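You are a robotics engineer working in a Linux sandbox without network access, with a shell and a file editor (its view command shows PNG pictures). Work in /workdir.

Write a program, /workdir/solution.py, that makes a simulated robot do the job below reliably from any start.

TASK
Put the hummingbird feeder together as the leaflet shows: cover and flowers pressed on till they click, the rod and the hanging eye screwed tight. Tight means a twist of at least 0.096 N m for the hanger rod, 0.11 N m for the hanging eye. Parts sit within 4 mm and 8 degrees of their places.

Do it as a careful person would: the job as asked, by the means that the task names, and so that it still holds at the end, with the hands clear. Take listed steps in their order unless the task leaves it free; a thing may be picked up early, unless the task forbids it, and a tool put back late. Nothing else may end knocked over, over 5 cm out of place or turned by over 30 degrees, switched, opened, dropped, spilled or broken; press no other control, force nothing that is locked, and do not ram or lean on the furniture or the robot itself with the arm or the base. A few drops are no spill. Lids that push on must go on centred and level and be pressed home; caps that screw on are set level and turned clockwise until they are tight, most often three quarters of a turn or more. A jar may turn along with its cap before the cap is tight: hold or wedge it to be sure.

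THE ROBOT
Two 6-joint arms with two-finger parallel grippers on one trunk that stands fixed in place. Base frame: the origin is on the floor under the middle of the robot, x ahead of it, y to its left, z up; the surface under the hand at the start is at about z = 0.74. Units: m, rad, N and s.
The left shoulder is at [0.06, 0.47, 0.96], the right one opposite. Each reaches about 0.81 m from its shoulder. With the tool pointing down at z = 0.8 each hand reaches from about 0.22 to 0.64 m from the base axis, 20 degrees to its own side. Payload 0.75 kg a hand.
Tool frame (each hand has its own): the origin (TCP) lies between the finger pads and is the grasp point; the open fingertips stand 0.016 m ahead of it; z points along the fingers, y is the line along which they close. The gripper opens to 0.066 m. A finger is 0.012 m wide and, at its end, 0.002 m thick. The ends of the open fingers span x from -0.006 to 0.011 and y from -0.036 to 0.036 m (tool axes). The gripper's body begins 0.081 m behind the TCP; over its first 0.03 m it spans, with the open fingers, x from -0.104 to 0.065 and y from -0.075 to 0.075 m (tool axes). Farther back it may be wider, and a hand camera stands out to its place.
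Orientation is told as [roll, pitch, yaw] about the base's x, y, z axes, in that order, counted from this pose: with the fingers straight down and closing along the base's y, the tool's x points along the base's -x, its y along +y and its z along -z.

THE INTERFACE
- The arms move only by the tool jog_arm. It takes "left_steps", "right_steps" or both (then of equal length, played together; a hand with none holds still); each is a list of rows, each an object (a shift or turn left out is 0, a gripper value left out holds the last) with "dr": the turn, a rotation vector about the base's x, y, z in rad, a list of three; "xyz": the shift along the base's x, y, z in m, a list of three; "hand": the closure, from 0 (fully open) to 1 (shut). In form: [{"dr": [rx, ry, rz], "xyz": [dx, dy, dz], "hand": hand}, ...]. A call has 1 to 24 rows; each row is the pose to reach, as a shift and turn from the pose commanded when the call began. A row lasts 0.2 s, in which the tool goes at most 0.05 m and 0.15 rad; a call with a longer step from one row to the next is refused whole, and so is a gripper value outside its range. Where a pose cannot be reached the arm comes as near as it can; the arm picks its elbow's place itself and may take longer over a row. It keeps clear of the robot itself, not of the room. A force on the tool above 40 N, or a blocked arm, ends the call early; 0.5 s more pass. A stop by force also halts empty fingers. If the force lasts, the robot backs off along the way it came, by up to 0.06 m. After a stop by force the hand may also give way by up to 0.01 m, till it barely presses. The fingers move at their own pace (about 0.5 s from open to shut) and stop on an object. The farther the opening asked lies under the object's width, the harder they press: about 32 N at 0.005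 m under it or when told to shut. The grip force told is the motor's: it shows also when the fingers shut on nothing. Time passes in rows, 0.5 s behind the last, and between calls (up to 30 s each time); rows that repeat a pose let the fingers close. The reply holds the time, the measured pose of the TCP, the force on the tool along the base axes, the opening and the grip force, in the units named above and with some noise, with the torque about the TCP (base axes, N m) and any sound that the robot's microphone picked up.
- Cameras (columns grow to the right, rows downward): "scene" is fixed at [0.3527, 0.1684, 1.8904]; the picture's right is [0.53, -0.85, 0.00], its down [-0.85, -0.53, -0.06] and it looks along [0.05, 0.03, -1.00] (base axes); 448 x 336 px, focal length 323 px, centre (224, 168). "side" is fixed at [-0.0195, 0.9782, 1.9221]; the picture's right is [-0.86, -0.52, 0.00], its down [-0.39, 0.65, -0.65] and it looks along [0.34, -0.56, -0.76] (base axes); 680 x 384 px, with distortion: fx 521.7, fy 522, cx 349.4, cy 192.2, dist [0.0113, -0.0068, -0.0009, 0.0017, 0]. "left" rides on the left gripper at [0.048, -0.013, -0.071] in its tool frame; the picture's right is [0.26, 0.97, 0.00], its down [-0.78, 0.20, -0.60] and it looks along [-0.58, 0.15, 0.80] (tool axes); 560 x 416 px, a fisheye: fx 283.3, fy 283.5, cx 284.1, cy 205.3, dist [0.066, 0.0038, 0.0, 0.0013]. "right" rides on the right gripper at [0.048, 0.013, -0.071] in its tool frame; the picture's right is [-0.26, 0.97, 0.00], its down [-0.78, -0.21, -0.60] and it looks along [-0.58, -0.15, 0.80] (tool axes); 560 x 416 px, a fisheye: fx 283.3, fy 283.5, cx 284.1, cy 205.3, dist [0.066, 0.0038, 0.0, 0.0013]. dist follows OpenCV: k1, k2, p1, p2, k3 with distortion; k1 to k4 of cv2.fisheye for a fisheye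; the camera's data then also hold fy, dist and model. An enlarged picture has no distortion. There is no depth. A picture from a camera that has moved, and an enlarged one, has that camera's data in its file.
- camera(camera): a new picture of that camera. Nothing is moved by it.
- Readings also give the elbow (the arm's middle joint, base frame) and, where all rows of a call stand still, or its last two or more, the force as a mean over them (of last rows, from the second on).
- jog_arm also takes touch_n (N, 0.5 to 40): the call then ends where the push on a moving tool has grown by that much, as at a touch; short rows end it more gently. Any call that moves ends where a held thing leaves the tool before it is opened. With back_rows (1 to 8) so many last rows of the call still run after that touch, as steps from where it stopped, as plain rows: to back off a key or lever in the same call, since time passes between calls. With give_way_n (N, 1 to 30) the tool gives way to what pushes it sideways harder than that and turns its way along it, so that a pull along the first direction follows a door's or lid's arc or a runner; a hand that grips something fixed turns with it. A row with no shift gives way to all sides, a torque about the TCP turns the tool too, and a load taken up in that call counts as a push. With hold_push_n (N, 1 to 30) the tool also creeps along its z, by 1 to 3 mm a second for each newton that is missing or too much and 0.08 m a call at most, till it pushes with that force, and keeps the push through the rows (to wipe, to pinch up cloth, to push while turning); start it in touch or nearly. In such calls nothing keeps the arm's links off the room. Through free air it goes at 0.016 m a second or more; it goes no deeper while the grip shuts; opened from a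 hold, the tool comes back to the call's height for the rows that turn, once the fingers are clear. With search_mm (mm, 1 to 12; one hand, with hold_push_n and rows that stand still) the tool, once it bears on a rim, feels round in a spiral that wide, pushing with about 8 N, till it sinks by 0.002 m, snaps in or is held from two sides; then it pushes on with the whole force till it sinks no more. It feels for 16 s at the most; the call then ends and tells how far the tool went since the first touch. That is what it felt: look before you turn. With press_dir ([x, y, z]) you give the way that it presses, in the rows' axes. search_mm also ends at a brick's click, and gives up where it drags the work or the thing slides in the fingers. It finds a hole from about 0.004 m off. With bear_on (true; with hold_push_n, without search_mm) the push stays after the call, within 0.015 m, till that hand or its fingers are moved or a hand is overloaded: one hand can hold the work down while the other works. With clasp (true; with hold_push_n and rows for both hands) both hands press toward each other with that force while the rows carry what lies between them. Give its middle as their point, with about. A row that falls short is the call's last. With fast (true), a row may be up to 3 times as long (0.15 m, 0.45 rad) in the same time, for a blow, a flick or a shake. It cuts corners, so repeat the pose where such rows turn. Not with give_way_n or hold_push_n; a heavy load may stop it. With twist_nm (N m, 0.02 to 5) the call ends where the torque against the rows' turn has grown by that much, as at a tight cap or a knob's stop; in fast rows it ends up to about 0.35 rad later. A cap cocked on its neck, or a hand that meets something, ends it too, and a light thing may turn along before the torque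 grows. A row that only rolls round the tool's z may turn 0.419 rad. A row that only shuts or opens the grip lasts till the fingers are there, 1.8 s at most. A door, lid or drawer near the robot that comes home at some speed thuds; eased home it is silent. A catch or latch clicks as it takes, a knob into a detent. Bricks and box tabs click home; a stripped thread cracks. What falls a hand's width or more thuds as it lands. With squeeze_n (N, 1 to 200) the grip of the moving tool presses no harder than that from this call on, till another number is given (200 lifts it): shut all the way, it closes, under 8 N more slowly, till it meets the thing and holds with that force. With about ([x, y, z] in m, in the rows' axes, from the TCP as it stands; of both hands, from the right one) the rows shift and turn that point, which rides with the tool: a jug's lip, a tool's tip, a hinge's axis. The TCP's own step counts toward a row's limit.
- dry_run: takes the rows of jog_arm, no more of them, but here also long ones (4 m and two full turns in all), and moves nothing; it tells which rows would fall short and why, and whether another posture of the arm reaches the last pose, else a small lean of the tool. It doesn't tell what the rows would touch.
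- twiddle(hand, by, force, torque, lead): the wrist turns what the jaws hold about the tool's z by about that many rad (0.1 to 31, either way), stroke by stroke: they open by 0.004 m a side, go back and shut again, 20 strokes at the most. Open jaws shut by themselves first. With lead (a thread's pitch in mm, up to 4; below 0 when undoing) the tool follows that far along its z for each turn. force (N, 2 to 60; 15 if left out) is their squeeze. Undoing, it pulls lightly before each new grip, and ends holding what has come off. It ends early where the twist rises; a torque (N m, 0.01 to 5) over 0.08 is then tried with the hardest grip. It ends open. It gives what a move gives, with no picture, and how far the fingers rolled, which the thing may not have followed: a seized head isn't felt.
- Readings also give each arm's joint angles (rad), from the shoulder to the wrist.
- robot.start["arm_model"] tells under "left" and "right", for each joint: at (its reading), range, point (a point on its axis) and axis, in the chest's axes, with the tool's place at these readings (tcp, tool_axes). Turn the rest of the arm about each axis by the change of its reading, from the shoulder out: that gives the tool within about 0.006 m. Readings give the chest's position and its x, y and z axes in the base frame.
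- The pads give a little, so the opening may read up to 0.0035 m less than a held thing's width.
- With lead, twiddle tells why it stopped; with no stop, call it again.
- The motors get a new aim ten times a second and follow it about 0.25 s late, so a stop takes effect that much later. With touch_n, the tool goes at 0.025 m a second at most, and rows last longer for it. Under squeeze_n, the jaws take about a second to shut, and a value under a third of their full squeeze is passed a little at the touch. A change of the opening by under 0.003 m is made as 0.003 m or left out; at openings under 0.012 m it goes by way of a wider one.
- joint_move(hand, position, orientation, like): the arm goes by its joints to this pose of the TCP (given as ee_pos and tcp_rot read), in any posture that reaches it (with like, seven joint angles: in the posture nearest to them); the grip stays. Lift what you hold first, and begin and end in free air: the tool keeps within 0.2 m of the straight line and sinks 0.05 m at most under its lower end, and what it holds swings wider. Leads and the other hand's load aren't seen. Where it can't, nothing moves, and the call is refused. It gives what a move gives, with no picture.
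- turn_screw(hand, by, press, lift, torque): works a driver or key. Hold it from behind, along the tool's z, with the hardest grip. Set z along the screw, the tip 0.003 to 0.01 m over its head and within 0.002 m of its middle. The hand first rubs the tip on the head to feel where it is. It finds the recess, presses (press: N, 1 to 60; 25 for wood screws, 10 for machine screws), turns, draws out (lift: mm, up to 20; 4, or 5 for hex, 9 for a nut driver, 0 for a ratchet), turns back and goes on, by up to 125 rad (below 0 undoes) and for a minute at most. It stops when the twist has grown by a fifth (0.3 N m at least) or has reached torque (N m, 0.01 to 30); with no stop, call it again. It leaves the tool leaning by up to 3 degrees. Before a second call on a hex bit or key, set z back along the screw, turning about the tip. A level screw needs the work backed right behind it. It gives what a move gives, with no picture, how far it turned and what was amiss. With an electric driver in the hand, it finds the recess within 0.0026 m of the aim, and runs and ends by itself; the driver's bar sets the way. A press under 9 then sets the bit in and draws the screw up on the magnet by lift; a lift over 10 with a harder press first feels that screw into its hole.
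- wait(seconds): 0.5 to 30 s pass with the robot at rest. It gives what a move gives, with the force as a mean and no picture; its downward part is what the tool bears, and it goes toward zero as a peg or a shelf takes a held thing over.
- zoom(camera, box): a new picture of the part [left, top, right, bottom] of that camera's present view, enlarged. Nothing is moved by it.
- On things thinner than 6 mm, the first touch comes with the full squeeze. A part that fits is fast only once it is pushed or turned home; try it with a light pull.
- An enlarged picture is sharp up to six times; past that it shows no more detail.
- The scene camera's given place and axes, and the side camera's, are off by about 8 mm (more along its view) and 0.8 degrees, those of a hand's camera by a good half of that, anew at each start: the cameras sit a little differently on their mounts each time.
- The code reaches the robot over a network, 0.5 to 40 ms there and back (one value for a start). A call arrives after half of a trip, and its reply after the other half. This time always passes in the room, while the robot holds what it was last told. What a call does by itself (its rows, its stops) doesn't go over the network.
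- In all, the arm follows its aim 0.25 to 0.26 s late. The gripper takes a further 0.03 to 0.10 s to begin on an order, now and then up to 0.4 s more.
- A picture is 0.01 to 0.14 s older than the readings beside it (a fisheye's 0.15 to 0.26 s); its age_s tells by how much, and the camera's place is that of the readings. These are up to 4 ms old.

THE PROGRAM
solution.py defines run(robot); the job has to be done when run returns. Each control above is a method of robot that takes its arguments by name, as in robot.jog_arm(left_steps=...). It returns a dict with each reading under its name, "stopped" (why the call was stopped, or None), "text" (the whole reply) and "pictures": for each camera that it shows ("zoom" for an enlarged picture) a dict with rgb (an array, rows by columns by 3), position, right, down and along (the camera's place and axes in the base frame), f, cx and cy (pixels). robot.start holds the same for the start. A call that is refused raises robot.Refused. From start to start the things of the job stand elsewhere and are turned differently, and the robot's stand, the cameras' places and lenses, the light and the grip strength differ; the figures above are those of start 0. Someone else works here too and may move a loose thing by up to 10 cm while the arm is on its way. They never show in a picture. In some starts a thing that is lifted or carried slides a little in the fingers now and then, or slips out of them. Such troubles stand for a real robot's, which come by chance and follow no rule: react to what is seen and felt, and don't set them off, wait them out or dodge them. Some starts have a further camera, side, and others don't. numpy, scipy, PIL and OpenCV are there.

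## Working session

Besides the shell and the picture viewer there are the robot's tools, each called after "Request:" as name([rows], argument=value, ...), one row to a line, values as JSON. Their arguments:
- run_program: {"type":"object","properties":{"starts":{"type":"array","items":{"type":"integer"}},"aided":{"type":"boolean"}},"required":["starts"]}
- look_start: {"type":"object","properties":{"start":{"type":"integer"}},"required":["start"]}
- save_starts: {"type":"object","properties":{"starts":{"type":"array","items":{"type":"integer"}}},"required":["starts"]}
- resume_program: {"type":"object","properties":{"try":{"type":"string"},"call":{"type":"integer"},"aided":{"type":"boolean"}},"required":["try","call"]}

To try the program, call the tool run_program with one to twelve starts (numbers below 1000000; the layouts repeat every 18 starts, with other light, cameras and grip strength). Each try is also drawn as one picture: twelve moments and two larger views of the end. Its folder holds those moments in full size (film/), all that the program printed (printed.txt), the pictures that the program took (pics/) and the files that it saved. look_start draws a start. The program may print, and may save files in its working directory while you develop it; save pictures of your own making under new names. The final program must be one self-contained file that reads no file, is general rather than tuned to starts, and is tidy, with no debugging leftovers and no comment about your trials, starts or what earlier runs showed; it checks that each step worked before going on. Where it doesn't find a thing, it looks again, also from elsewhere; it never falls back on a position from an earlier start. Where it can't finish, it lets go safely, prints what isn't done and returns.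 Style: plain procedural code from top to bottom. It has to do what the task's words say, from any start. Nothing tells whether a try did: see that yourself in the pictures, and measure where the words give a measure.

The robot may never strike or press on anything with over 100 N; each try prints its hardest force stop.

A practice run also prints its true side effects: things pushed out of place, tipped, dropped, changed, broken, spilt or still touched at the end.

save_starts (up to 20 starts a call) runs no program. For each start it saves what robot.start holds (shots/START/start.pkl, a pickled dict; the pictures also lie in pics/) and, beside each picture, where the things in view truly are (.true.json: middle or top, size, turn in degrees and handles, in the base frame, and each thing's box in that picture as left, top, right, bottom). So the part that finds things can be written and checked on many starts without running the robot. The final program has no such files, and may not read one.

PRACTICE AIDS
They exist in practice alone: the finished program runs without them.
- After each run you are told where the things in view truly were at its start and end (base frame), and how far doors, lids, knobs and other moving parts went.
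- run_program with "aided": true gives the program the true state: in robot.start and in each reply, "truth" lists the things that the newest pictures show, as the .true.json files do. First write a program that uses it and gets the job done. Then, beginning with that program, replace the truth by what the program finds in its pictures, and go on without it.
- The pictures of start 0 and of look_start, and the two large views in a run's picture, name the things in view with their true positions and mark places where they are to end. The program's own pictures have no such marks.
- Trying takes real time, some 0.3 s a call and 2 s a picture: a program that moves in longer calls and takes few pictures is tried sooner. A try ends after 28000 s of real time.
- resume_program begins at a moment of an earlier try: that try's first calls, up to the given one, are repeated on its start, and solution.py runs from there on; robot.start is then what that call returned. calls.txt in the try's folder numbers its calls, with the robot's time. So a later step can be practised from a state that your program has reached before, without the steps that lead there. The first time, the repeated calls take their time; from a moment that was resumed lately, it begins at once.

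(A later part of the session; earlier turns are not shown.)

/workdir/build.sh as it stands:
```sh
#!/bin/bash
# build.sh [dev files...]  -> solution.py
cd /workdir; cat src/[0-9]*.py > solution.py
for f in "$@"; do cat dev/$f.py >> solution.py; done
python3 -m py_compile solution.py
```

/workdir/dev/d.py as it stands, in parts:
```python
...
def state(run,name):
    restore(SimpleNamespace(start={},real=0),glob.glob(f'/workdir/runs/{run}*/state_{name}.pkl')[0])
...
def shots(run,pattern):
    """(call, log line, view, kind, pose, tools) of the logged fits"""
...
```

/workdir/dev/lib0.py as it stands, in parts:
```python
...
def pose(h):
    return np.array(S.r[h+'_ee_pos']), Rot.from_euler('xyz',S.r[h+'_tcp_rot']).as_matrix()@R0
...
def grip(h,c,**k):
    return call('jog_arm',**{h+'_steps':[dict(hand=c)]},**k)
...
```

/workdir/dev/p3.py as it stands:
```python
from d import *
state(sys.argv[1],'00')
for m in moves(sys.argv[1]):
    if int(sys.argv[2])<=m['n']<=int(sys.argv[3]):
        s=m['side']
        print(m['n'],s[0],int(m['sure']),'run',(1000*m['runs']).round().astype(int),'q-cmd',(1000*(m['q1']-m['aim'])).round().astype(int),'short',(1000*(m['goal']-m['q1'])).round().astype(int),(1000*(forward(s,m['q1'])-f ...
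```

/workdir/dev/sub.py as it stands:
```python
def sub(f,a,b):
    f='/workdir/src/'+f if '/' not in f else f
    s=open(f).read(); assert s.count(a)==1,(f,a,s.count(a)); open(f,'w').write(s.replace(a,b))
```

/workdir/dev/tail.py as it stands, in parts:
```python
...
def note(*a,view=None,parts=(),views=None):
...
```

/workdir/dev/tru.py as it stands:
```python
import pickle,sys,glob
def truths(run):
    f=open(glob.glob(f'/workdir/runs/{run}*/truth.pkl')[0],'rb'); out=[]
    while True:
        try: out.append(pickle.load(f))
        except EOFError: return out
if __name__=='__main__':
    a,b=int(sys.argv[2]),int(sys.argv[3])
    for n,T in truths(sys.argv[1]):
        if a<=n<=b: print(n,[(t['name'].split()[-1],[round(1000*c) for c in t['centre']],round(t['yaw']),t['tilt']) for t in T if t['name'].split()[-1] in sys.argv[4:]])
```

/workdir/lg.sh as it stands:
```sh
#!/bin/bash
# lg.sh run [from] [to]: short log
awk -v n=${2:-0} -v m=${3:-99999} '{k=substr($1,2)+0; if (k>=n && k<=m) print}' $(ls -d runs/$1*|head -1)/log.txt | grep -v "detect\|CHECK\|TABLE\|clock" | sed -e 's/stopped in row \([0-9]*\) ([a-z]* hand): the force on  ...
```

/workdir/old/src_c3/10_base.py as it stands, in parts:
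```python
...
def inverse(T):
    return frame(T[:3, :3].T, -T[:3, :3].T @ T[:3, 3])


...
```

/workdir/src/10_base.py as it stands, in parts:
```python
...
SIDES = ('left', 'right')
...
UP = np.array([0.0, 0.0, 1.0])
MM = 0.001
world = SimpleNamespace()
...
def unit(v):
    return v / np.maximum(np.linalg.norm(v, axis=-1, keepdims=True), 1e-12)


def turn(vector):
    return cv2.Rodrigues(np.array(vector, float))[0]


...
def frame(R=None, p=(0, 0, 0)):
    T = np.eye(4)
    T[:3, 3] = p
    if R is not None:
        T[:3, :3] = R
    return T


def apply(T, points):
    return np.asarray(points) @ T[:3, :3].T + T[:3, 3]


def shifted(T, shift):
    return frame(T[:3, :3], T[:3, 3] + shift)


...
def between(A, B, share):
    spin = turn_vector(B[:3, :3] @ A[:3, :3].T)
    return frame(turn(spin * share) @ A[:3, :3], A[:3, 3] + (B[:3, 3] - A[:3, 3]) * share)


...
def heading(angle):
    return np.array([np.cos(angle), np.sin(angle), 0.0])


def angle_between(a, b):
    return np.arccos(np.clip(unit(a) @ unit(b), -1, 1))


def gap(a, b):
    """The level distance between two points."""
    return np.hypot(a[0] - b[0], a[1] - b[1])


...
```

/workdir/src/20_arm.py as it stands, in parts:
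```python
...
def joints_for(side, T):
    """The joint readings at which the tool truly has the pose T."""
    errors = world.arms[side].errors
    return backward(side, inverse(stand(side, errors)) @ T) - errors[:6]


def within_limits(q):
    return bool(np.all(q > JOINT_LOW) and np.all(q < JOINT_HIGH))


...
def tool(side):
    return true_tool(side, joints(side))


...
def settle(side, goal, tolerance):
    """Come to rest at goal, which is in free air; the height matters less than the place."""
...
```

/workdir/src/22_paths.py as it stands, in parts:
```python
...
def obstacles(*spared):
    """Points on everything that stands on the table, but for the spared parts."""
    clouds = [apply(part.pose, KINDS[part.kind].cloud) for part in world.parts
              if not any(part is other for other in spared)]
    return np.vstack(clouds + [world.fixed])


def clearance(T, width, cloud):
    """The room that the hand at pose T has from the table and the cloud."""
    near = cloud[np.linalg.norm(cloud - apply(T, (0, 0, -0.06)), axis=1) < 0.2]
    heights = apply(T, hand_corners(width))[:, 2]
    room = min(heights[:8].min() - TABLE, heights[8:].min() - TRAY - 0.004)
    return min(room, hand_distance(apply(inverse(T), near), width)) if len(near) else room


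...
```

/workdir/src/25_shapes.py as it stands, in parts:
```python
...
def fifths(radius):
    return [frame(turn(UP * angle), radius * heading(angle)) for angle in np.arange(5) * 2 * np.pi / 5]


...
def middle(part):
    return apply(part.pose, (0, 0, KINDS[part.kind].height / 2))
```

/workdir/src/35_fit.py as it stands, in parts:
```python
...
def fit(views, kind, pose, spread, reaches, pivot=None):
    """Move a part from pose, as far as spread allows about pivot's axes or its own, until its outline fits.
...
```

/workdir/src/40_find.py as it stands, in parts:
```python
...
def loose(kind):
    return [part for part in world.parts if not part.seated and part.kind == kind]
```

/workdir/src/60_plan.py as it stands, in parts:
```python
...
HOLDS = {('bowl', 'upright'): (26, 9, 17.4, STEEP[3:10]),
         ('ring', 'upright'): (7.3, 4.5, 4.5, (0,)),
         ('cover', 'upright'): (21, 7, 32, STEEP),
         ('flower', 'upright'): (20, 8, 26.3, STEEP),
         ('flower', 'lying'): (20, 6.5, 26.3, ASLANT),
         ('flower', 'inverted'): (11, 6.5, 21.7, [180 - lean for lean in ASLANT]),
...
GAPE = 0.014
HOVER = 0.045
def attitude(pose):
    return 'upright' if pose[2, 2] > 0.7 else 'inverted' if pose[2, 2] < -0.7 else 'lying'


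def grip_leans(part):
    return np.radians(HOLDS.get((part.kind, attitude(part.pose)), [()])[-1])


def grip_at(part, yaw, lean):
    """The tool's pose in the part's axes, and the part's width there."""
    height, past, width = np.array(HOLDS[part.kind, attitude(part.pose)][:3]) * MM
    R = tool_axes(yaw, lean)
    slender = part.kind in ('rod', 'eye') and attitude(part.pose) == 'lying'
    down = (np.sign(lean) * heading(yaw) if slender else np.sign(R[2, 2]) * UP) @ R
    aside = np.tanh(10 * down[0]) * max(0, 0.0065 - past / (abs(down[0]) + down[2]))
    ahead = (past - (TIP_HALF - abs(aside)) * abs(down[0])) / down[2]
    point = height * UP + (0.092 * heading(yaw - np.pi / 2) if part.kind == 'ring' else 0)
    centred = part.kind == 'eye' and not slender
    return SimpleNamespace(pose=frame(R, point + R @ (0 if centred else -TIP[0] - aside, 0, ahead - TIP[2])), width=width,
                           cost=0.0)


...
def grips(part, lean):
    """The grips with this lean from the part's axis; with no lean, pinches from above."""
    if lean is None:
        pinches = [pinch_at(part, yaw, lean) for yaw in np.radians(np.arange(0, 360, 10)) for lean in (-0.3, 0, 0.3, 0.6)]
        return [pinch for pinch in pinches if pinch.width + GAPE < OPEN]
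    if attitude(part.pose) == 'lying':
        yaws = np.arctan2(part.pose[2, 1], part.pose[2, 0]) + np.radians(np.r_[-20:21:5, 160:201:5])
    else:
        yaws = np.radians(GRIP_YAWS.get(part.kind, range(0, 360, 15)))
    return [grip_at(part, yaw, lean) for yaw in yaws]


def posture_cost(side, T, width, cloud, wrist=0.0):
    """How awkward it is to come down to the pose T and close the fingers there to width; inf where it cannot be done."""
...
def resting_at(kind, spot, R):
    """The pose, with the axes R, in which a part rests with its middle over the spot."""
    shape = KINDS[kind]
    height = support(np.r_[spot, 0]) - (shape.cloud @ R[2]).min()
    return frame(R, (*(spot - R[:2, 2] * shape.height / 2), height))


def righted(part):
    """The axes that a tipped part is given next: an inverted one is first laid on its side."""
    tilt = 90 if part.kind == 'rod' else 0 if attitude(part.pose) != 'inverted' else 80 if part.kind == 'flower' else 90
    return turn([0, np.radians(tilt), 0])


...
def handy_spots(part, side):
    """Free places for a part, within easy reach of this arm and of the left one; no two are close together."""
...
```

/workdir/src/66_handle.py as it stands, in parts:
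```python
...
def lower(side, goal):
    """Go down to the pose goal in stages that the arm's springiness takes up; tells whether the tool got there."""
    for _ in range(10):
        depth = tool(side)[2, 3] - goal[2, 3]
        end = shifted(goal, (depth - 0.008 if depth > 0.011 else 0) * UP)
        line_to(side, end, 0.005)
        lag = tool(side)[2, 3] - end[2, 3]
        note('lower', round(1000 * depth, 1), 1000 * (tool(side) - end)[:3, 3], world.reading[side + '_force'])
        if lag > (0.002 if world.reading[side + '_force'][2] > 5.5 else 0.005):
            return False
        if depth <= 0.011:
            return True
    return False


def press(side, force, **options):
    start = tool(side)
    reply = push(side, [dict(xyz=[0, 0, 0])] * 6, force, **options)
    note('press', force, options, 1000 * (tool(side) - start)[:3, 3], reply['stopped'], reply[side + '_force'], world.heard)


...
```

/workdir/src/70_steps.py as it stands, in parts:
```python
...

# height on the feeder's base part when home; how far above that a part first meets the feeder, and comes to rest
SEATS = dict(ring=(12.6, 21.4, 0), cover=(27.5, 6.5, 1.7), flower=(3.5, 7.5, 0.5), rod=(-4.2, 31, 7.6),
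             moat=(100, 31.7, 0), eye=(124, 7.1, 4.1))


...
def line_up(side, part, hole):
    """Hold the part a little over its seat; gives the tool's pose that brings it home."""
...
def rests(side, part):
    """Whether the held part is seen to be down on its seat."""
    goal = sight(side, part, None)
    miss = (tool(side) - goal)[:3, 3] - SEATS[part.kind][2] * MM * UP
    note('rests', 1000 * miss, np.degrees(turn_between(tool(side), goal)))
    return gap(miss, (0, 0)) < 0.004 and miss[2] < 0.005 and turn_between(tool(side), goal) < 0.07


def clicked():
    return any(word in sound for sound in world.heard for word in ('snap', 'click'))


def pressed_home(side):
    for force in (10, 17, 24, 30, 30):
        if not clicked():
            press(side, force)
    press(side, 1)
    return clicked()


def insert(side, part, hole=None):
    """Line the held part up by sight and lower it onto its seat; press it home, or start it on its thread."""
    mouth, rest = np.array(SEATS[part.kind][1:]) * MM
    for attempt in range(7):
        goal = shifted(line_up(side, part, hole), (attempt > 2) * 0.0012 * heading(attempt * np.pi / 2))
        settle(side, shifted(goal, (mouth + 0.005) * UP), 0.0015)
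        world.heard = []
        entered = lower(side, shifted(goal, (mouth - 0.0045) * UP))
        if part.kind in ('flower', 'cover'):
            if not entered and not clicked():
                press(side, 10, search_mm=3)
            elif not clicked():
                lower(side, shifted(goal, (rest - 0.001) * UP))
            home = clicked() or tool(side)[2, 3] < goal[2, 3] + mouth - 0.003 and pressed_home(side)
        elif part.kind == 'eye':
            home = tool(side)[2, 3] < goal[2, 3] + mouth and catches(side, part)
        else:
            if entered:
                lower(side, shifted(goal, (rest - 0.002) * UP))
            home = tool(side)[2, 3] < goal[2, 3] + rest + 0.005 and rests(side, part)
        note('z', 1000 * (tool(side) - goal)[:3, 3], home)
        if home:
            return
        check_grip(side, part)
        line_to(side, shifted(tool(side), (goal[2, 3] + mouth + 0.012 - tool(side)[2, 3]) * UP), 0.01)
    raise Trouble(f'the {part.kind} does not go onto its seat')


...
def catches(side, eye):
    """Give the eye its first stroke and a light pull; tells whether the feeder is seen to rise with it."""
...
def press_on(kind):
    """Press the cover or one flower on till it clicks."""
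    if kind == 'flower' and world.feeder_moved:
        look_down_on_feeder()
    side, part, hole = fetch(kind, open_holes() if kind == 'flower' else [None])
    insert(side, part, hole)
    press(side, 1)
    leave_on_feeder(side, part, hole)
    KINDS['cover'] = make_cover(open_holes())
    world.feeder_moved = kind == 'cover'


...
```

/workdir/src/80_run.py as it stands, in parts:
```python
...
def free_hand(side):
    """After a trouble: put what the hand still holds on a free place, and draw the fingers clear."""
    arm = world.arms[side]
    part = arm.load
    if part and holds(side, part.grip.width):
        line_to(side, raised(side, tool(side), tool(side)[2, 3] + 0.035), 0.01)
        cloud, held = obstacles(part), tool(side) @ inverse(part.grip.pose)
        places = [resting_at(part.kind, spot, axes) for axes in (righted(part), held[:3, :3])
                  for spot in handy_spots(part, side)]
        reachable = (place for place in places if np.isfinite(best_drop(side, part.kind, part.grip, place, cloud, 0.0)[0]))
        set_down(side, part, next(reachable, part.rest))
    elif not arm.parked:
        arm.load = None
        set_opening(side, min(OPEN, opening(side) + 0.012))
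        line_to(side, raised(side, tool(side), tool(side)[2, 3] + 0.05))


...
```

```bash
cd /workdir/dev && python3 p3.py 045_start2 268 325; python3 p3.py 045_start5 340 396 | grep -E "^(34[0-9]|35[0-9]|39[0-9])"; cd ..; grep -E "^\[(27[4-7]|32[1-4])\]" runs/045_start2/trace.txt | cut -c1-420
```

```text
268 l 1 run [  0 -32  -5   2  37  -4] q-cmd [ 3 63  3 -1  4  2] short [  0 -17  13   0  -7   0] [-0.6  0.7 -6.3] [-0.7, 1.7, -4.9]
269 l 1 run [   0 -114  -32    4  144  -18] q-cmd [ 2 49 21 -3 -9 10] short [ 1 -2 -7  2  7 -8] [-0.9 -0.3 -3.1] [-0.7, 0.5, -4.5]
270 l 1 run [  38 -394  724  -12 -344    2] q-cmd [-5 47 -6  5  9 -2] short [ 0  1  6 -2 -6  0] [ 0.7 -0.4  2. ] [8.9, -8.9, -1.6]
271 l 1 run [   0   64   37  -11 -100   15] q-cmd [-3  0  6  3 -1  2] short [-2  6 -7  1  5 -4] [0.2 1.  1.3] [1.7, -1.9, 3.2]
274 l 1 run [ -3  31 -25  12  17 -13] q-cmd [ 3  2 19  1 -9 -3] short [ 2  2 -4 -3  6  6] [-0.3 -0.4  0.2] [-6.2, 7.7, 1.0]
275 l 1 run [  2  20   0  -4 -16  10] q-cmd [-3 -1  9  3  2  1] short [-1  5  9  0  1 -2] [ 3.7 -2.5  5.2] [-4.1, 3.7, 4.4]
279 l 0 run [  0 -80 -27  10 107 -17] q-cmd [ 1 34 19 -5 -6 13] short [ -1  14  -3   4   2 -10] [ 0.5 -0.9  6.3] [-0.1, 0.4, -5.0]
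281 l 0 run [  0 -95 -98  13 192 -25] q-cmd [ 0 32 21  2 -7  5] short [ 0 16 -5 -3  3 -2] [0.1 0.5 6.6] [-0.1, 0.3, -4.8]
284 l 1 run [1652 -710  444  103  450 -651] q-cmd [-7 27  1 -4 -5  1] short [ 2 21  0  3  1  1] [-0.3 -2.4  5.9] [5.4, 5.7, 2.7]
295 l 1 run [-1610  1061  -881    -3   108    -9] q-cmd [ 3  7 14 -1 -3  1] short [ 2 -4  2  4 -1  1] [-1.2 -1.3 -1.4] [-11.2, 10.1, -1.1]
299 l 1 run [-329   89   60   22 -593  -88] q-cmd [ 4  6  0 -4 12  2] short [ 0 -2  1  2 -9  0] [-1.4  1.3 -1.5] [-3.0, 5.8, 1.8]
303 l 1 run [  2  43  14   2 -65  -8] q-cmd [-4 10 -8 -3 13  5] short [-1 -5  9  1 -8 -3] [ 0.3 -0.  -0.6] [0.1, 0.3, 3.1]
304 l 1 run [  0   9  11   0 -25  -3] q-cmd [-3  9 -7 -2 10  3] short [-2 -3  6 -1 -4 -1] [ 1.3  0.  -0.2] [0.9, -2.0, 2.6]
305 l 1 run [ -2   6   6   0 -16   0] q-cmd [ 2  9  3  0  0 -3] short [ 2 -3 -5 -2  7  6] [-1.1  0.3 -3.2] [1.7, -3.7, 2.4]
306 l 1 run [ 2 -2 -4 -2  7  6] q-cmd [-4 49  6 -1  3  0] short [-1 -3 10  4 -7 -1] [ 0.7 -0.8  0.9] [1.5, -4.7, -2.8]
308 l 1 run [  0 -33  -5   0  39   0] q-cmd [-2 51 17  0 -9  0] short [ 0 -5 -1  0  6  2] [ 0.1  0.1 -3.3] [2.7, -3.9, -4.9]
309 l 1 run [  0 -82 -51   0 133   2] q-cmd [-2 53 15  2 -1 -3] short [ 0 -6  1 -2 -3  2] [ 0.1  1.1 -3. ] [-0.3, 1.4, -5.5]
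310 l 1 run [ 349 -299  540    7 -248  -33] q-cmd [-1 41  4  3  1  2] short [-4  7 -6 -5  5  1] [1.6 2.4 1.9] [3.8, -2.9, -2.7]
311 l 1 run [ -4  58  19  -3 -71  -2] q-cmd [ 4  2  0  1  2 -2] short [0 5 0 2 3 5] [ 0.6 -1.   2.4] [2.5, -1.9, 3.9]
314 l 1 run [  2  34 -29  -5  30   7] q-cmd [ -4   0  23   3 -11  -3] short [ 0  6 -7  0  7  2] [-0.3  0.1  1.3] [-8.2, 6.3, 0.9]
315 l 1 run [  0  24  -2   0 -13   2] q-cmd [-3  1  8  2  6  1] short [-1  4  9  1 -1 -2] [ 2.8 -2.1  4.5] [-5.2, 4.1, 4.8]
316 l 1 run [ 0 11 10  0 -9 -2] q-cmd [-3 -6 -9  2  5 -5] short [-1 10  9  0 -1  7] [ 3.9 -2.6  7.7] [2.9, -2.8, 16.1]
317 l 1 run [  0 -22  -6   0  29   0] q-cmd [-3 50 13  2 -6 -5] short [ 0 -3  4  0  2  1] [ 1.  -0.9 -0.2] [1.0, -0.7, -5.4]
318 l 1 run [ 0 -7 10 -2 18 17] q-cmd [-2 48  1  5 -1 -5] short [ 0 -1 -1 -2 -4  4] [-0.6  1.2 -0.9] [5.0, -4.3, -4.5]
321 l 1 run [  0   8  10   0 -31   0] q-cmd [-1  6 -3  1  6  1] short [-1 -2  3  4 -1 -6] [ 0.4 -0.3 -0.1] [2.0, -2.6, 2.5]
322 l 1 run [  0  16   6   4 -24  -6] q-cmd [ 0  0 -5 -5 11  8] short [-1  4  4  3 -6 -5] [ 0.8 -0.5  2.9] [-0.6, -1.7, 13.6]
340 r 1 run [  174    59  -134   255  -732 -1841] q-cmd [-2 10  8 -2 10  3] short [ 0 -2  5  0 -6  1] [-0.   0.   0.2] [-5.0, -9.8, 1.4]
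341 r 1 run [   0   54   47  -16 -102   25] q-cmd [-2 10 -7  5 14 -3] short [ 0 -1  7 -1 -8 -2] [0.  0.2 1. ] [0.2, 2.4, 3.5]
344 r 1 run [  0  25 -24   0   3   0] q-cmd [-3  2 24  3 -8 -3] short [  1   6 -12   1   3   1] [-0.  -1.7  0.1] [-6.1, -12.8, 0.8]
345 r 1 run [  0  21  -7  -2 -15   5] q-cmd [-2  5  9  1 -2 -2] short [-1  3  5  3 10 -2] [1.3 3.2 4.9] [-0.6, -1.3, 4.0]
346 r 1 run [0 7 5 2 3 0] q-cmd [  0  -2  -5  -7 -12   4] short [-2  9  4  5  7 -5] [1.3 3.4 8.2] [0.6, 1.9, 9.1]
347 r 1 run [  0 -18  -4   4  23  -5] q-cmd [-1 56  6  0 -4 -2] short [  1 -10   8  -2  -2   5] [ 0.6 -0.1 -3.9] [5.2, 11.0, -3.8]
348 r 1 run [ -2 -14  11  12  16 -16] q-cmd [ 1 55  4  4 -4 -3] short [ 2 -8 -6 -6 -1  6] [-1.1 -2.6 -7.5] [4.2, 7.9, -4.7]
351 r 1 run [  0  -8  23  -4 -42   9] q-cmd [ 1 57 -4  3 11 -4] short [ 0 -8  3  2 -6  1] [-0.5 -1.1 -4.4] [6.1, 11.5, -3.5]
352 r 1 run [ 0 -8  3  2 -4  0] q-cmd [ 2 59 -6  0 10 -3] short [ 0 -8  5 -1 -4 -1] [-0.5 -0.3 -4. ] [7.1, 15.4, -3.1]
353 r 1 run [  0   6   7  -4 -22   3] q-cmd [ 0  5  7 10  3 -9] short [ 1  1 -8 -6  5  5] [-0.5 -0.9 -1.6] [-2.1, -1.9, 2.4]
354 r 1 run [ 0  7 -7 -7 -2  7] q-cmd [-1  2 17 10  0 -7] short [ 1  4 -5 -5  6  3] [0.2 0.3 1.5] [-8.0, -12.7, 4.0]
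359 r 0 run [  0 -68 -23  18  89 -25] q-cmd [ 0 50 20 -6 -4 10] short [ 0  2 -7  5 -1 -8] [ 0.1 -1.9 -1.4] [-0.1, -0.4, -4.4]
390 l 1 run [   0  103   62   15 -148   77] q-cmd [-2  8 -2  1  3 -7] short [-2  2  3 -3  4  3] [2.3 0.5 0.7] [-0.5, -0.7, 3.0]
393 l 1 run [  9  39 -32 -15  28   2] q-cmd [-3  9  8  6 -1  0] short [-1  0  8 -1 -2 -4] [ 1.8 -0.3  1.7] [-10.7, 6.1, 2.2]
394 l 1 run [ 0  0  8  0 -2 -3] q-cmd [-2  8  3  7  1  5] short [-1  0 -3 -1  5 -1] [ 0.4  0.2 -0.9] [-8.7, 4.7, 2.4]
395 l 1 run [ 0 18 -4  0 -9  6] q-cmd [-1  3  5  2 11 -5] short [-2  6  9  5 -5  1] [ 2.3 -1.4  5.2] [-9.7, 6.6, 5.1]
[274] jog_arm l n=3 want [ 0.32 -5.31 -4.88] got [ 0.  -1.4 -9. ] F [-6.2, 7.7, 1.0] M [-0.15, -0.11, 0.04] gap 0.0252 {}  []
[275] jog_arm l n=5 want [ 4.79  1.04 -8.47] got [ 3.9 -2.1 -4.6] F [-4.1, 3.7, 4.4] M [0.19, 0.15, -0.01] gap 0.0252 {}  []
[276] jog_arm l n=6 want [0 0 0] got [-8.5 -3.  -8.2] F [-0.6, 0.2, 1.2] M [-0.15, 0.01, -0.04] gap 0.0252 {'hold_push_n': np.float64(10.0), 'press_dir': [-0.0, -0.0, -1.0], 'search_mm': 3} stopped in row 6 (left hand): it sank and bears again, or is held from two sides; the commanded pose is now the measured one ['the left tool went since the first touch: [-0.0086, -0.0019, -0.0081]', 'heard: snap']
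[277] jog_arm l n=6 want [0 0 0] got [ 0.  -0.2 -0.1] F [3.9, -3.1, 7.8] M [0.14, 0.32, -0.05] gap 0.0252 {'hold_push_n': 1, 'press_dir': [-0.3566740035367384, 0.3434775183153657, -0.8687962071815186]}  []
[321] jog_arm l n=4 want [ -3.01   2.01 -28.41] got [ 1.2 -1.4 -6. ] F [2.0, -2.6, 2.5] M [0.16, 0.12, -0.01] gap 0.0253 {}  []
[322] jog_arm l n=4 want [ 0.05  0.1  -9.48] got [ 0.3 -0.3 -6.5] F [-0.6, -1.7, 13.6] M [0.29, 0.24, 0.02] gap 0.0253 {}  []
[323] jog_arm l n=6 want [0 0 0] got [-1.8  1.3 -6.8] F [-1.9, 1.0, 5.6] M [0.1, -0.19, -0.02] gap 0.0253 {'hold_push_n': np.float64(10.0), 'press_dir': [-0.0, -0.0, -1.0], 'search_mm': 3} stopped in row 6 (left hand): it sank and bears again, or is held from two sides; the commanded pose is now the measured one ['the left tool went since the first touch: [-0.0018, 0.0014, -0.007]', 'heard: snap']
[324] jog_arm l n=6 want [0 0 0] got [ 0.1 -0.2  0. ] F [3.6, -3.2, 7.6] M [0.38, 0.15, 0.0] gap 0.0253 {'hold_push_n': 1, 'press_dir': [-0.38002896020159926, 0.3154489344965628, -0.8695228341642757]}  []
```

```bash
cd /workdir && grep -n "def lower" -A22 old/src_c5/6*.py | cut -d- -f3- | head -40; for r in 039_start1 041_start3 041_start2; do ./lg.sh $r | awk '/STEP flower|PLAN flower/{f=1} /PLAN rod/{f=0} f' | grep -E "miss|press|touch|lower|\] z" | cut -c1-110 | head -24; echo; done
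```

```text
215:def lower(side, goal):



 goal[2, 3]
 0.011 if depth > 0.013 else 0) * UP)

 goal)[:3, 3], world.reading[side + '_force'])







 start)[:3, 3], reply['stopped'], reply[side + '_force'], world.heard)



 HOLDS[kind][2] * MM + 0.001) < 0.004



[195] PLAN flower False 0.19894237366619544 left 0.0 2
[195] TAKE flower left 0.0 [456.04 89.47 750.5 ]
[198] locate flower 0.85 [ 0.04 -0.25 0. ] [-0. -0.01 0.97] v0198_14
[206] lower 15.9 [ -0.05 -0.07 -16.2 ] None [1.6, 0.0, 3.1]
[212] locate flower 0.64 [ 0.07 0.16 -0.13] [-0.32 -0.73 0.23] v0212_15
[216] locate flower 0.49 [-0.18 0.32 -0.02] [ 0.37 0.64 -1.69] v0216_17
[219] lower 15.5 [ -0.03 -0.22 -11.41] TOUCH [-4.5, 3.3, -1.3]
[219] z [-0.28 -0.54 0.13]
[220] press 10 {} [ 4.62 -2.79 -1.81] None [-0.2, 1.0, 16.8] ['heard: snap']
[221] press 1 {} [-2.04 1.22 0.18] None [-0.9, -0.2, 1.2] ['heard: snap']
[223] STEP press a flower in
[234] PLAN flower False 0.29427773469979346 left 0.17453292519943295 1
[234] TAKE flower left 10.0 [389.98 -5.74 754.5 ]
[238] locate flower 0.7 [-0.08 -0.19 0. ] [ 0. -0.01 0.07] v0238_19
[243] lower 15.3 [ -0.4 -0.18 -14.9 ] None [1.9, -1.6, 3.1]
[249] locate flower 0.67 [ 0.65 1.59 -0.28] [ 0.33 -0.27 0.86] v0249_20
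[255] locate flower 0.49 [ 0.35 0.57 -0.08] [-0.84 -0.19 0.84] v0255_22
[259] lower 15.5 [ 0.92 -0.13 -5.1 ] TOUCH [-2.4, 0.2, 2.2]
[259] z [0.53 0.16 6.44]
[260] press 10 {'search_mm': 3} [ 3.29 -3.44 -7.75] stopped in row 6 (left hand): it sank and bears again, or 
[260] z [ 3.82 -3.28 -1.32]
[261] press 1 {} [ 0.35 -0.56 -0.33] None [-0.5, 0.6, 5.7] ['heard: snap']
[263] STEP press a flower in
[274] PLAN flower False 0.45795996432044034 left -0.3490658503988659 4

[240] PLAN flower False 0.34095385280151796 left 0.0 4
[240] TAKE flower left 0.0 [403.88 33.02 754.49]
[244] locate flower 0.8 [-0.34 -0.48 0. ] [ 0.01 -0.01 -3.77] v0244_18
[249] lower 12.0 [0.17 0.72 1.38] [1.0, 0.1, 3.4]
[256] locate flower 0.55 [-0.02 -0.31 -1.08] [-0.71 -0.95 0.18] v0256_19
[256] miss [-3.58 2.75 8.11]
[262] locate flower 0.43 [-0.39 -0.39 -0.47] [-0.07 0.03 0.16] v0262_21
[262] miss [-0.19 -0.21 0.24]
[263] lower 13.2 [-0.08 -0.1 2.95] [1.6, -1.6, 3.4]
[264] lower 2.9 [-0.16 0.2 1.93] [-0.6, 1.1, 7.0]
[264] z [-0.16 0.2 0.43]
[265] press 10 {} [-0.27 0.61 -0.84] None [-0.2, 0.3, 12.6] ['heard: snap']
[266] press 1 {} [-1.37 1.24 0.19] None [-3.7, 3.5, 4.2] ['heard: snap']
[268] STEP press a flower in
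[279] PLAN flower False 0.20233161768112004 left 0.0 1
[279] TAKE flower left 0.0 [347.19 -3.84 754.47]
[284] locate flower 0.69 [-0.21 -0.29 0. ] [ 0.01 -0.02 0.21] v0284_23
[290] lower 13.3 [-0.24 -1.25 2.16] [2.0, -2.8, 3.0]
[291] lower 2.2 [-3.02 3.04 -2.93] [-4.4, 7.3, 1.6]
[298] locate flower 0.79 [-1.17 -0.42 0.96] [-0.6 0.47 -0.07] v0298_24
[298] miss [-1.51 -1.23 13.9 ]
[303] locate flower 0.63 [-1.2 -0.66 -0.93] [-0.18 0.31 0.66] v0303_26
[303] miss [-0.1 0.18 -0.01]
[304] lower 13.0 [ 0.56 -0.72 8.42] [1.7, -1.9, 4.4]

[307] PLAN flower False 0.4830251158319815 left -0.3490658503988659 1
[307] TAKE flower left -20.0 [486.05 35.71 750.5 ]
[311] locate flower 0.56 [-0.66 0.42 0. ] [ 0.01 -0. 0.63] v0311_23
[319] lower 11.2 [0.58 1.66 1.66] [1.7, -2.8, 1.5]
[326] locate flower 0.74 [ 0.24 -0.02 1.22] [-0.02 -0.03 -0.16] v0326_24
[326] miss [-4.26 4.17 11.83]
[335] locate flower 0.71 [0.18 0.19 0.29] [-0.06 0.06 -0.26] v0335_26
[335] miss [0.13 1.03 0.95]
[338] locate flower 0.65 [-0.51 0.4 -0.43] [ 0.27 0.53 -0.31] v0338_28
[338] miss [-0.18 -0.28 -0.04]
[339] lower 13.0 [-0.23 -0.64 3.39] [2.0, -1.6, 10.1]
[339] z [-0.23 -0.64 1.89]
[340] press 10 {} [ 0.1 0.3 -0.8] None [0.3, -0.8, 13.3] ['heard: snap']
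[341] press 1 {} [-0.2 0.07 0.02] None [-5.6, 5.8, 3.8] ['heard: snap']
[343] STEP press a flower in
[354] PLAN flower False 0.22611285193903505 left 0.17453292519943295 3
[354] TAKE flower left 10.0 [363.26 -32.04 754.49]
[359] locate flower 0.56 [ 0.29 -0.35 0. ] [0.02 0. 0.41] v0359_30
[365] lower 14.1 [0.18 0.65 1.74] [1.1, -1.3, 2.5]
[366] lower 1.7 [-1.64 1.5 -2.09] [-5.0, 8.4, 2.5]
[373] locate flower 0.73 [0.53 1.18 0.18] [-0.86 -0.85 0.03] v0373_31
[373] miss [-0.73 3.97 10.23]
[383] locate flower 0.64 [0.03 0.51 0.18] [1.08 0.26 0.24] v0383_33
[383] miss [ 0.23 -0.94 0.36]
```

```bash
cd /workdir/dev && python3 - <<'E'
from tru import *
for n,T in truths('045_start2'):
    if n==273:
        for t in T: print(t)
E
```

```text
{'name': 'nectar bowl', 'centre': [0.413, 0.163, 0.757], 'size': [0.132, 0.132, 0.034], 'yaw': -45.0, 'tilt': 0, 'foot_top_z': [0.74, 0.774]}
{'name': 'perch ring', 'centre': [0.413, 0.163, 0.759], 'size': [0.187, 0.188, 0.014], 'yaw': -138.0, 'tilt': 0, 'foot_top_z': [0.752, 0.766]}
{'name': 'ant moat', 'centre': [0.572, -0.296, 0.752], 'size': [0.05, 0.05, 0.024], 'yaw': -68.0, 'tilt': 0, 'foot_top_z': [0.74, 0.764]}
{'name': 'feeder cover', 'centre': [0.413, 0.163, 0.781], 'size': [0.132, 0.132, 0.027], 'yaw': 162.0, 'tilt': 0, 'foot_top_z': [0.767, 0.794]}
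{'name': 'feeding flower', 'centre': [0.364, -0.03, 0.754], 'size': [0.027, 0.027, 0.021], 'yaw': -90.0, 'tilt': 0, 'foot_top_z': [0.744, 0.765]}
{'name': 'feeding flower', 'centre': [0.364, -0.092, 0.754], 'size': [0.027, 0.027, 0.021], 'yaw': -90.0, 'tilt': 0, 'foot_top_z': [0.744, 0.765]}
{'name': 'feeding flower', 'centre': [0.364, -0.154, 0.754], 'size': [0.027, 0.027, 0.021], 'yaw': -90.0, 'tilt': 0, 'foot_top_z': [0.744, 0.765]}
{'name': 'feeding flower', 'centre': [0.638, 0.03, 0.75], 'size': [0.027, 0.027, 0.021], 'yaw': -70.0, 'tilt': 0, 'foot_top_z': [0.74, 0.761]}
{'name': 'feeding flower', 'centre': [0.427, 0.123, 0.802], 'size': [0.027, 0.027, 0.021], 'yaw': 138.0, 'tilt': 0, 'foot_top_z': [0.792, 0.813]}
{'name': 'hanger rod', 'centre': [0.606, 0.488, 0.753], 'size': [0.018, 0.018, 0.135], 'yaw': 179.0, 'tilt': 90, 'foot_top_z': [0.743, 0.763]}
{'name': 'hanging eye', 'centre': [0.422, -0.217, 0.765], 'size': [0.032, 0.018, 0.042], 'yaw': -90.0, 'tilt': 0, 'foot_top_z': [0.744, 0.786]}
{'name': 'cream parts tray', 'centre': [0.482, -0.125, 0.747], 'size': [0.28, 0.33, 0.014], 'yaw': -90.0, 'tilt': 0, 'foot_top_z': [0.74, 0.754]}
{'name': 'cream parts tray', 'centre': [0.477, 0.48, 0.747], 'size': [0.28, 0.33, 0.014], 'yaw': -91.0, 'tilt': 0, 'foot_top_z': [0.74, 0.754]}
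{'name': 'hummingbird feeder leaflet', 'centre': [0.813, 0.226, 0.873], 'size': [0.42, 0.193, 0.265], 'yaw': -87.0, 'tilt': 0, 'foot_top_z': [0.74, 1.005]}
```

```bash
cd /workdir/dev && cat > p4.py <<'E'
from d import *
from tru import truths
rows=[]
for run in sys.argv[1:]:
    state(run,'03'); TT=dict(truths(run))
    S=shots(run,'locate|hand|feeder')
    for a,b in zip(S,S[1:]):
        if a[3]=='flower' and b[3]=='cover' and a[0]==b[0] and a[0] in TT:
            T=TT[a[0]]; fl=apply(a[4],(0,0,.0105))
            tf=min([t for t in T if 'flower' in t['name']],key=lambda t:np.linalg.norm(t['centre']-fl)); tc=[t for t in T if 'cover' in t['name']][0]
            C=frame(turn(UP*np.radians(tc['yaw']-90)),tc['centre'])
            th=min([apply(C,f[:3,3]) for f in fifths(.044)],key=lambda p:gap(p,fl))
            h=min([apply(b[4],f[:3,3]+.0135*UP) for f in fifths(.044)],key=lambda p:gap(p,fl))
            cam=a[2]['pose'][:3,3]; fw=unit((fl-cam)*(1,1,0)); sd=np.cross(UP,fw); B=np.array([fw,sd,UP])*1000
            ef=B@(fl-tf['centre']); eh=B@(h-th)
            rows.append(ef-eh)
            print(run,a[0],a[2]['camera'][0],'ray',round(np.degrees(angle_between(fl-cam,-UP))),'flower',ef,'hole',eh,'rel',ef-eh,'tilt',round(np.degrees(np.arccos(a[4][2,2])),1),tf['tilt'])
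rows=np.array(rows); print(np.median(rows,0),rows.std(0))
E
python3 p4.py 045_start2 045_start5 041_start3 041_start2 | cut -c1-170
```

```text
045_start2 273 l ray 36 flower [ 1.6792 -1.2076  0.7446] hole [ 0.7691 -1.1095 -0.464 ] rel [ 0.91   -0.0981  1.2086] tilt 1.5 0
045_start2 313 l ray 35 flower [ 0.0562 -1.2752  0.6177] hole [-0.477  -2.0833  0.1592] rel [0.5332 0.8082 0.4586] tilt 2.1 1
045_start2 320 l ray 32 flower [ 0.2246 -1.6462  0.5674] hole [-0.2294 -1.835   0.4585] rel [0.4539 0.1888 0.1089] tilt 0.7 2
045_start2 361 l ray 42 flower [-0.5052  1.1134  0.2644] hole [-1.0817  1.4025 -0.2661] rel [ 0.5765 -0.2891  0.5305] tilt 3.3 2
045_start2 399 r ray 5 flower [-1.0932  0.8673 -0.0909] hole [-0.4749  2.0701  0.7471] rel [-0.6183 -1.2027 -0.838 ] tilt 4.5 0
045_start2 462 l ray 36 flower [ 0.4377 -1.5227  0.3161] hole [ 0.1823 -1.3635 -0.2398] rel [ 0.2554 -0.1592  0.5559] tilt 1.9 0
045_start5 267 l ray 40 flower [-0.1707 -4.2613  0.3642] hole [-0.6179 -3.6386 -0.1946] rel [ 0.4472 -0.6228  0.5588] tilt 0.9 0
045_start5 306 r ray 11 flower [4.022  2.4996 1.3206] hole [3.861  2.3078 0.9347] rel [0.161  0.1918 0.3859] tilt 0.2 1
045_start5 343 r ray 7 flower [0.1435 5.0464 1.4967] hole [0.057  5.0264 0.7229] rel [0.0865 0.02   0.7738] tilt 0.4 0
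045_start5 350 r ray 7 flower [0.7798 4.4416 1.6042] hole [0.5621 5.1266 1.0057] rel [ 0.2177 -0.6849  0.5986] tilt 1.5 1
045_start5 392 l ray 66 flower [ 3.7882  2.1452 -0.3605] hole [ 3.729   1.0472 -0.338 ] rel [ 0.0592  1.098  -0.0225] tilt 2.2 0
045_start5 406 l ray 68 flower [ 6.8432  1.432  -1.0296] hole [2.3987 0.9883 0.62  ] rel [ 4.4446  0.4437 -1.6497] tilt 18.5 27
045_start5 413 l ray 86 flower [ 0.9439 -2.3431  0.8589] hole [ 0.9684 -0.4536 -0.369 ] rel [-0.0245 -1.8896  1.2279] tilt 7.9 9
041_start3 256 l ray 27 flower [ 3.4968 -5.0863 -0.0801] hole [ 2.6887 -4.6733 -1.0824] rel [ 0.808  -0.413   1.0023] tilt 0.3 1
041_start3 262 l ray 27 flower [ 3.0985 -5.2387  0.4332] hole [ 3.0539 -4.59   -0.5408] rel [ 0.0446 -0.6487  0.9741] tilt 0.4 1
041_start3 298 l ray 30 flower [ 4.2685 -2.9698  0.4359] hole [ 5.1335 -3.3705 -0.5273] rel [-0.8649  0.4007  0.9632] tilt 1.3 4
041_start3 303 l ray 30 flower [ 4.8718 -2.941   0.6177] hole [ 4.9499 -3.798  -0.2884] rel [-0.0782  0.8569  0.9061] tilt 0.3 3
041_start3 338 l ray 35 flower [ 0.0635 -6.5335 -0.4353] hole [-0.3088 -6.2125 -0.3553] rel [ 0.3724 -0.3209 -0.0801] tilt 1.4 0
041_start3 345 l ray 34 flower [-0.2816 -6.0731 -0.2078] hole [-0.3229 -6.2079 -0.4641] rel [0.0413 0.1348 0.2563] tilt 1.3 2
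041_start3 382 l ray 36 flower [3.6038 4.177  0.6487] hole [3.9629 3.3995 0.4014] rel [-0.3591  0.7774  0.2474] tilt 1.0 1
041_start3 387 l ray 36 flower [4.2804 4.6623 0.5452] hole [4.3396 3.5702 0.116 ] rel [-0.0592  1.0921  0.4292] tilt 0.7 1
041_start3 425 l ray 6 flower [-0.7122 -6.4854 -0.0528] hole [-0.5172 -6.5637  0.3112] rel [-0.1949  0.0783 -0.364 ] tilt 0.8 2
041_start3 430 l ray 7 flower [-0.1133 -6.7247 -0.2899] hole [-0.1127 -6.5854  0.0565] rel [-0.0006 -0.1393 -0.3464] tilt 0.0 1
041_start3 435 l ray 6 flower [ 0.5917 -6.8742 -1.2481] hole [ 0.5474 -7.2451  0.2203] rel [ 0.0443  0.3708 -1.4684] tilt 1.2 8
041_start3 442 l ray 7 flower [ 1.0025 -6.358  -0.8837] hole [ 1.3563 -6.7652 -0.3122] rel [-0.3538  0.4072 -0.5715] tilt 1.6 7
041_start2 326 l ray 9 flower [-0.7518 -1.7582  1.8557] hole [-1.2942 -1.165  -0.0477] rel [ 0.5424 -0.5932  1.9034] tilt 0.8 1
041_start2 335 l ray 9 flower [-1.1208 -1.853   2.3108] hole [-1.3362 -1.6848  0.1836] rel [ 0.2154 -0.1682  2.1272] tilt 0.1 0
041_start2 338 l ray 10 flower [-1.3453 -1.7937  1.9441] hole [-1.5564 -1.4441  0.1132] rel [ 0.2111 -0.3496  1.8309] tilt 0.1 0
041_start2 373 l ray 35 flower [ 0.8894 -2.0903  0.4989] hole [ 0.626  -1.1917  0.2077] rel [ 0.2634 -0.8987  0.2912] tilt 0.9 0
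041_start2 383 l ray 35 flower [ 0.8875 -1.4978  0.8426] hole [ 0.5868 -1.579   0.5265] rel [0.3007 0.0813 0.3161] tilt 1.2 1
041_start2 386 l ray 36 flower [ 0.3459 -1.18    0.642 ] hole [ 0.2541 -1.6015  0.5451] rel [0.0918 0.4215 0.0969] tilt 1.1 1
041_start2 422 l ray 44 flower [0.0074 1.3277 1.0886] hole [1.0173 2.1    0.4197] rel [-1.0099 -0.7723  0.6689] tilt 1.5 1
041_start2 427 l ray 43 flower [0.8737 1.6658 1.651 ] hole [1.0626 2.1285 0.4602] rel [-0.1889 -0.4628  1.1908] tilt 0.6 1
041_start2 464 r ray 13 flower [1.0278 1.5229 0.7377] hole [1.4833 1.9554 0.8958] rel [-0.4554 -0.4325 -0.1581] tilt 0.2 0
041_start2 469 r ray 13 flower [1.3664 2.1055 0.4348] hole [1.7021 2.2065 0.4286] rel [-0.3357 -0.101   0.0062] tilt 0.9 1
041_start2 504 l ray 70 flower [ 3.2255  0.597  -0.1394] hole [ 0.2881 -0.0892  0.8872] rel [ 2.9375  0.6862 -1.0266] tilt 1.1 1
041_start2 544 l ray 27 flower [ 1.71   -1.419  -0.0977] hole [ 0.3323 -1.1248  0.5665] rel [ 1.3777 -0.2942 -0.6641] tilt 0.8 1
041_start2 550 l ray 27 flower [ 1.9118 -2.8239  0.6472] hole [ 0.2883 -1.5487  0.5717] rel [ 1.6235 -1.2752  0.0755] tilt 0.6 0
[ 0.1264 -0.1201  0.351 ] [0.9594 0.6523 0.8327]
```

```bash
cd /workdir/dev && cat > p1.py <<'E'
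from d import *
state('045_start2','07')
for p in world.parts: print(p.kind,p.seated,1000*middle(p),attitude(p.pose),p.astray)
f=loose('flower')[0]; cloud=obstacles(f)
for side in SIDES:
    for lean in grip_leans(f):
        for g in grips(f,lean):
            T=f.pose@g.pose; q=joints_for(side,T); q2=joints_for(side,shifted(T,HOVER*UP))
            if q[2]>0.3: print(side,round(np.degrees(lean)),round(np.degrees(np.arctan2(T[1,2],T[0,2]))),round(posture_cost(side,T,g.width,cloud),2),within_limits(q),within_limits(q2),q,round(1000*clearance(T,g.width+GAPE,cloud),1))
E
python3 p1.py
```

```text
bowl True [399.0883 146.1307 757.    ] upright False
ring True [399.0883 146.1307 759.6   ] upright False
cover True [399.0883 146.1307 781.    ] upright False
flower True [418.0416 106.4221 781.5   ] upright False
flower True [442.7103 151.8857 781.5   ] upright False
flower True [360.4147 167.1152 781.5   ] upright False
moat False [ 572.8579 -297.5302  751.9708] upright False
rod False [605.0366 487.5958 753.0591] lying False
flower True [367.1801 115.8345 781.5   ] upright False
flower False [637.8071  28.3444 750.4745] upright False
eye False [ 422.0497 -219.1259  765.0208] upright False
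left -50 -69 inf False False [-0.5267  1.3132  0.5472 -0.789   0.7122 -1.9429] -10.0
left -50 -33 inf True True [-0.6929  1.1401  0.9089  0.3843  0.2196  2.7624] -10.0
left -45 -69 inf False False [-0.54    1.3961  0.3313 -0.5856  0.8448 -2.1582] 2.5
left -45 -33 inf True True [-0.6907  1.1689  0.7986  0.2256  0.3813  2.9214] 1.0
left -40 -33 inf False False [-0.6885  1.2232  0.6425  0.1567  0.5673  2.9909] 0.9
left 40 -33 inf False True [-0.688   1.2403  0.5985  0.1518  0.594  -0.1446] 0.9
left 45 -33 inf True True [-0.6903  1.1777  0.77    0.2167  0.4007 -0.2102] 1.0
left 50 -69 inf False False [-0.5295  1.3233  0.5158 -0.7703  0.7247  1.1725] 6.2
left 50 -33 inf True True [-0.6924  1.1445  0.8881  0.3613  0.235  -0.3552] 1.2
left 55 -69 inf False True [-0.5169  1.2893  0.6365 -0.9864  0.6551  1.3901] -1.1
left 55 -33 inf False False [-0.6945  1.1292  0.9753  0.8799  0.1007 -0.874 ] -1.1
right -50 39 inf False False [ 0.7072  1.3896  0.381  -0.019   0.493  -3.0888] -10.0
right 55 39 inf False False [ 0.708   1.3202  0.5624 -0.072   0.2947  0.1062] -1.1
```

```bash
cd /workdir && python3 - <<'E'
import sys; sys.path.insert(0,'dev')
from sub import sub
sub('66_handle.py','''        end = shifted(goal, (depth - 0.008 if depth > 0.011 else 0) * UP)
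''','''        end = between(tool(side), goal, 0.008 / depth) if depth > 0.011 else goal
''')
sub('70_steps.py','''# height on the feeder's base part when home; how far above that a part first meets the feeder, and comes to rest
SEATS = dict(ring=(12.6, 21.4, 0), cover=(27.5, 6.5, 1.7), flower=(3.5, 7.5, 0.5), rod=(-4.2, 31, 7.6),
             moat=(100, 31.7, 0), eye=(124, 7.1, 4.1))
''','''# height on the feeder's base part when home; how far above that a part first meets the feeder, and comes to rest (mm)
SEATS = dict(ring=(12.6, 21.4, 0), cover=(27.5, 6.5, 1.7), flower=(3.5, 7.5, 0.5), rod=(-4.2, 31, 7.6),
             moat=(100, 31.7, 0), eye=(124, 7.1, 4.1))
# The arm yields outward where it bears on a rim, so a part that comes from the near side slides into a close fit.
SWEEPS = dict(flower=4.5 * MM, moat=2.5 * MM, eye=4.5 * MM)
''')
sub('70_steps.py','''def pressed_home(side):
    for force in (10, 17, 24, 30, 30):
        if not clicked():
            press(side, force)
    press(side, 1)
    return clicked()
''','''def pressed_home(side, goal):
    """Press harder and harder till the click, unless the part gives way in the fingers."""
    for force in (10, 17, 24, 30, 30):
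        if not clicked() and tool(side)[2, 3] > goal[2, 3] - 0.003:
            press(side, force)
    press(side, 1)
    return clicked()
''')
s=open('src/70_steps.py').read()
a=s.index("    for attempt in range(7):"); b=s.index("        note('z',")
s=s[:a]+'''    for attempt in range(8):
        goal = shifted(line_up(side, part, hole), (attempt > 1) * 0.0012 * heading(2.4 * attempt))
        inward = unit((world.arms[side].shoulder - goal[:3, 3]) * (1, 1, 0))
        settle(side, shifted(goal, (mouth + 0.005) * UP + SWEEPS.get(part.kind, 0) * inward), 0.0015)
        world.heard = []
        lower(side, shifted(goal, (mouth - 0.0045) * UP))
        home = clicked() or tool(side)[2, 3] < goal[2, 3] + mouth - 0.0012
        if home and part.kind == 'eye':
            home = catches(side, part)
        elif home:
            if not clicked():
                lower(side, shifted(goal, (rest - 0.0015) * UP))
            home = tool(side)[2, 3] < goal[2, 3] + rest + 0.005 and (
                pressed_home(side, goal) if part.kind in ('flower', 'cover') else rests(side, part))
'''+s[b:]
s=s.replace("    insert(side, part, hole)\n    press(side, 1)\n","    insert(side, part, hole)\n")
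open('src/70_steps.py','w').write(s)
sub('60_plan.py','''def grip_at(part, yaw, lean):
    """The tool's pose in the part's axes, and the part's width there."""
    height, past, width = np.array(HOLDS[part.kind, attitude(part.pose)][:3]) * MM
''','''def grip_at(part, yaw, lean, depth):
    """The tool's pose in the part's axes, and the part's width there; a depth under 1 is a shallower grip."""
    height, past, width = np.array(HOLDS[part.kind, attitude(part.pose)][:3]) * (1, depth, 1) * MM
''')
sub('60_plan.py',"                           cost=0.0)","                           cost=2 * (1 - depth))")
sub('60_plan.py',"    return [grip_at(part, yaw, lean) for yaw in yaws]","    return [grip_at(part, yaw, lean, depth) for yaw in yaws for depth in (1, 0.6)]")
sub('80_run.py','''        cloud, held = obstacles(part), tool(side) @ inverse(part.grip.pose)
        places = [resting_at(part.kind, spot, axes) for axes in (righted(part), held[:3, :3])
                  for spot in handy_spots(part, side)]
''','''        cloud, upright = obstacles(part), righted(part)
        fingers = upright @ part.grip.pose[:3, 2]
        steeper = unit(np.cross(fingers, -UP)) * angle_between(fingers, -UP)
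        places = [resting_at(part.kind, spot, turn(share * steeper) @ upright) for share in (0, 0.2, 0.4, 0.7, 1)
                  for spot in handy_spots(part, side)]
''')
E
./build.sh tail full; cd dev; python3 p1.py | tail -22 | cut -c1-100
```

```text
left -45 -69 inf False False [-0.54    1.3849  0.3432 -0.586   0.8442 -2.1576] 5.7
left -45 -33 inf True True [-0.6907  1.1689  0.7986  0.2256  0.3813  2.9214] 1.0
left -45 -33 1.68 True True [-0.6907  1.1618  0.8017  0.2239  0.3852  2.9232] 3.2
left -40 -33 inf False False [-0.6885  1.2232  0.6425  0.1567  0.5673  2.9909] 0.9
left -40 -33 inf False False [-0.6884  1.2182  0.6415  0.1557  0.5732  2.9922] 3.1
left 40 -33 inf False True [-0.688   1.2403  0.5985  0.1518  0.594  -0.1446] 0.9
left 40 -33 inf False True [-0.688   1.2355  0.5972  0.1508  0.6001 -0.1433] 3.1
left 45 -33 inf True True [-0.6903  1.1777  0.77    0.2167  0.4007 -0.2102] 1.0
left 45 -33 1.53 True True [-0.6903  1.1707  0.7731  0.2151  0.4046 -0.2086] 3.2
left 50 -69 inf False False [-0.5295  1.3233  0.5158 -0.7703  0.7247  1.1725] 6.2
left 50 -69 inf False False [-0.5292  1.3127  0.5266 -0.7706  0.7248  1.1729] 8.5
left 50 -33 inf True True [-0.6924  1.1445  0.8881  0.3613  0.235  -0.3552] 1.2
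left 50 -33 1.75 True True [-0.6925  1.136   0.8941  0.3583  0.2374 -0.3522] 3.4
left 55 -69 inf False True [-0.5169  1.2893  0.6365 -0.9864  0.6551  1.3901] -1.1
left 55 -69 inf False True [-0.5163  1.278   0.6488 -0.9876  0.6551  1.3918] 2.1
left 55 -33 inf False False [-0.6945  1.1292  0.9753  0.8799  0.1007 -0.874 ] -1.1
left 55 -33 inf False False [-0.6946  1.1195  0.9838  0.8722  0.1016 -0.8663] 2.1
right -50 39 inf False False [ 0.7072  1.3896  0.381  -0.019   0.493  -3.0888] -10.0
right -50 39 inf False False [ 0.7072  1.3742  0.4015 -0.0196  0.4879 -3.088 ] -6.8
right 50 39 inf False False [ 0.707   1.4145  0.3091 -0.0133  0.5399  0.0463] 3.5
right 55 39 inf False False [ 0.708   1.3202  0.5624 -0.072   0.2947  0.1062] -1.1
right 55 39 inf False False [ 0.708   1.3067  0.5793 -0.0734  0.2914  0.1077] 2.1
```

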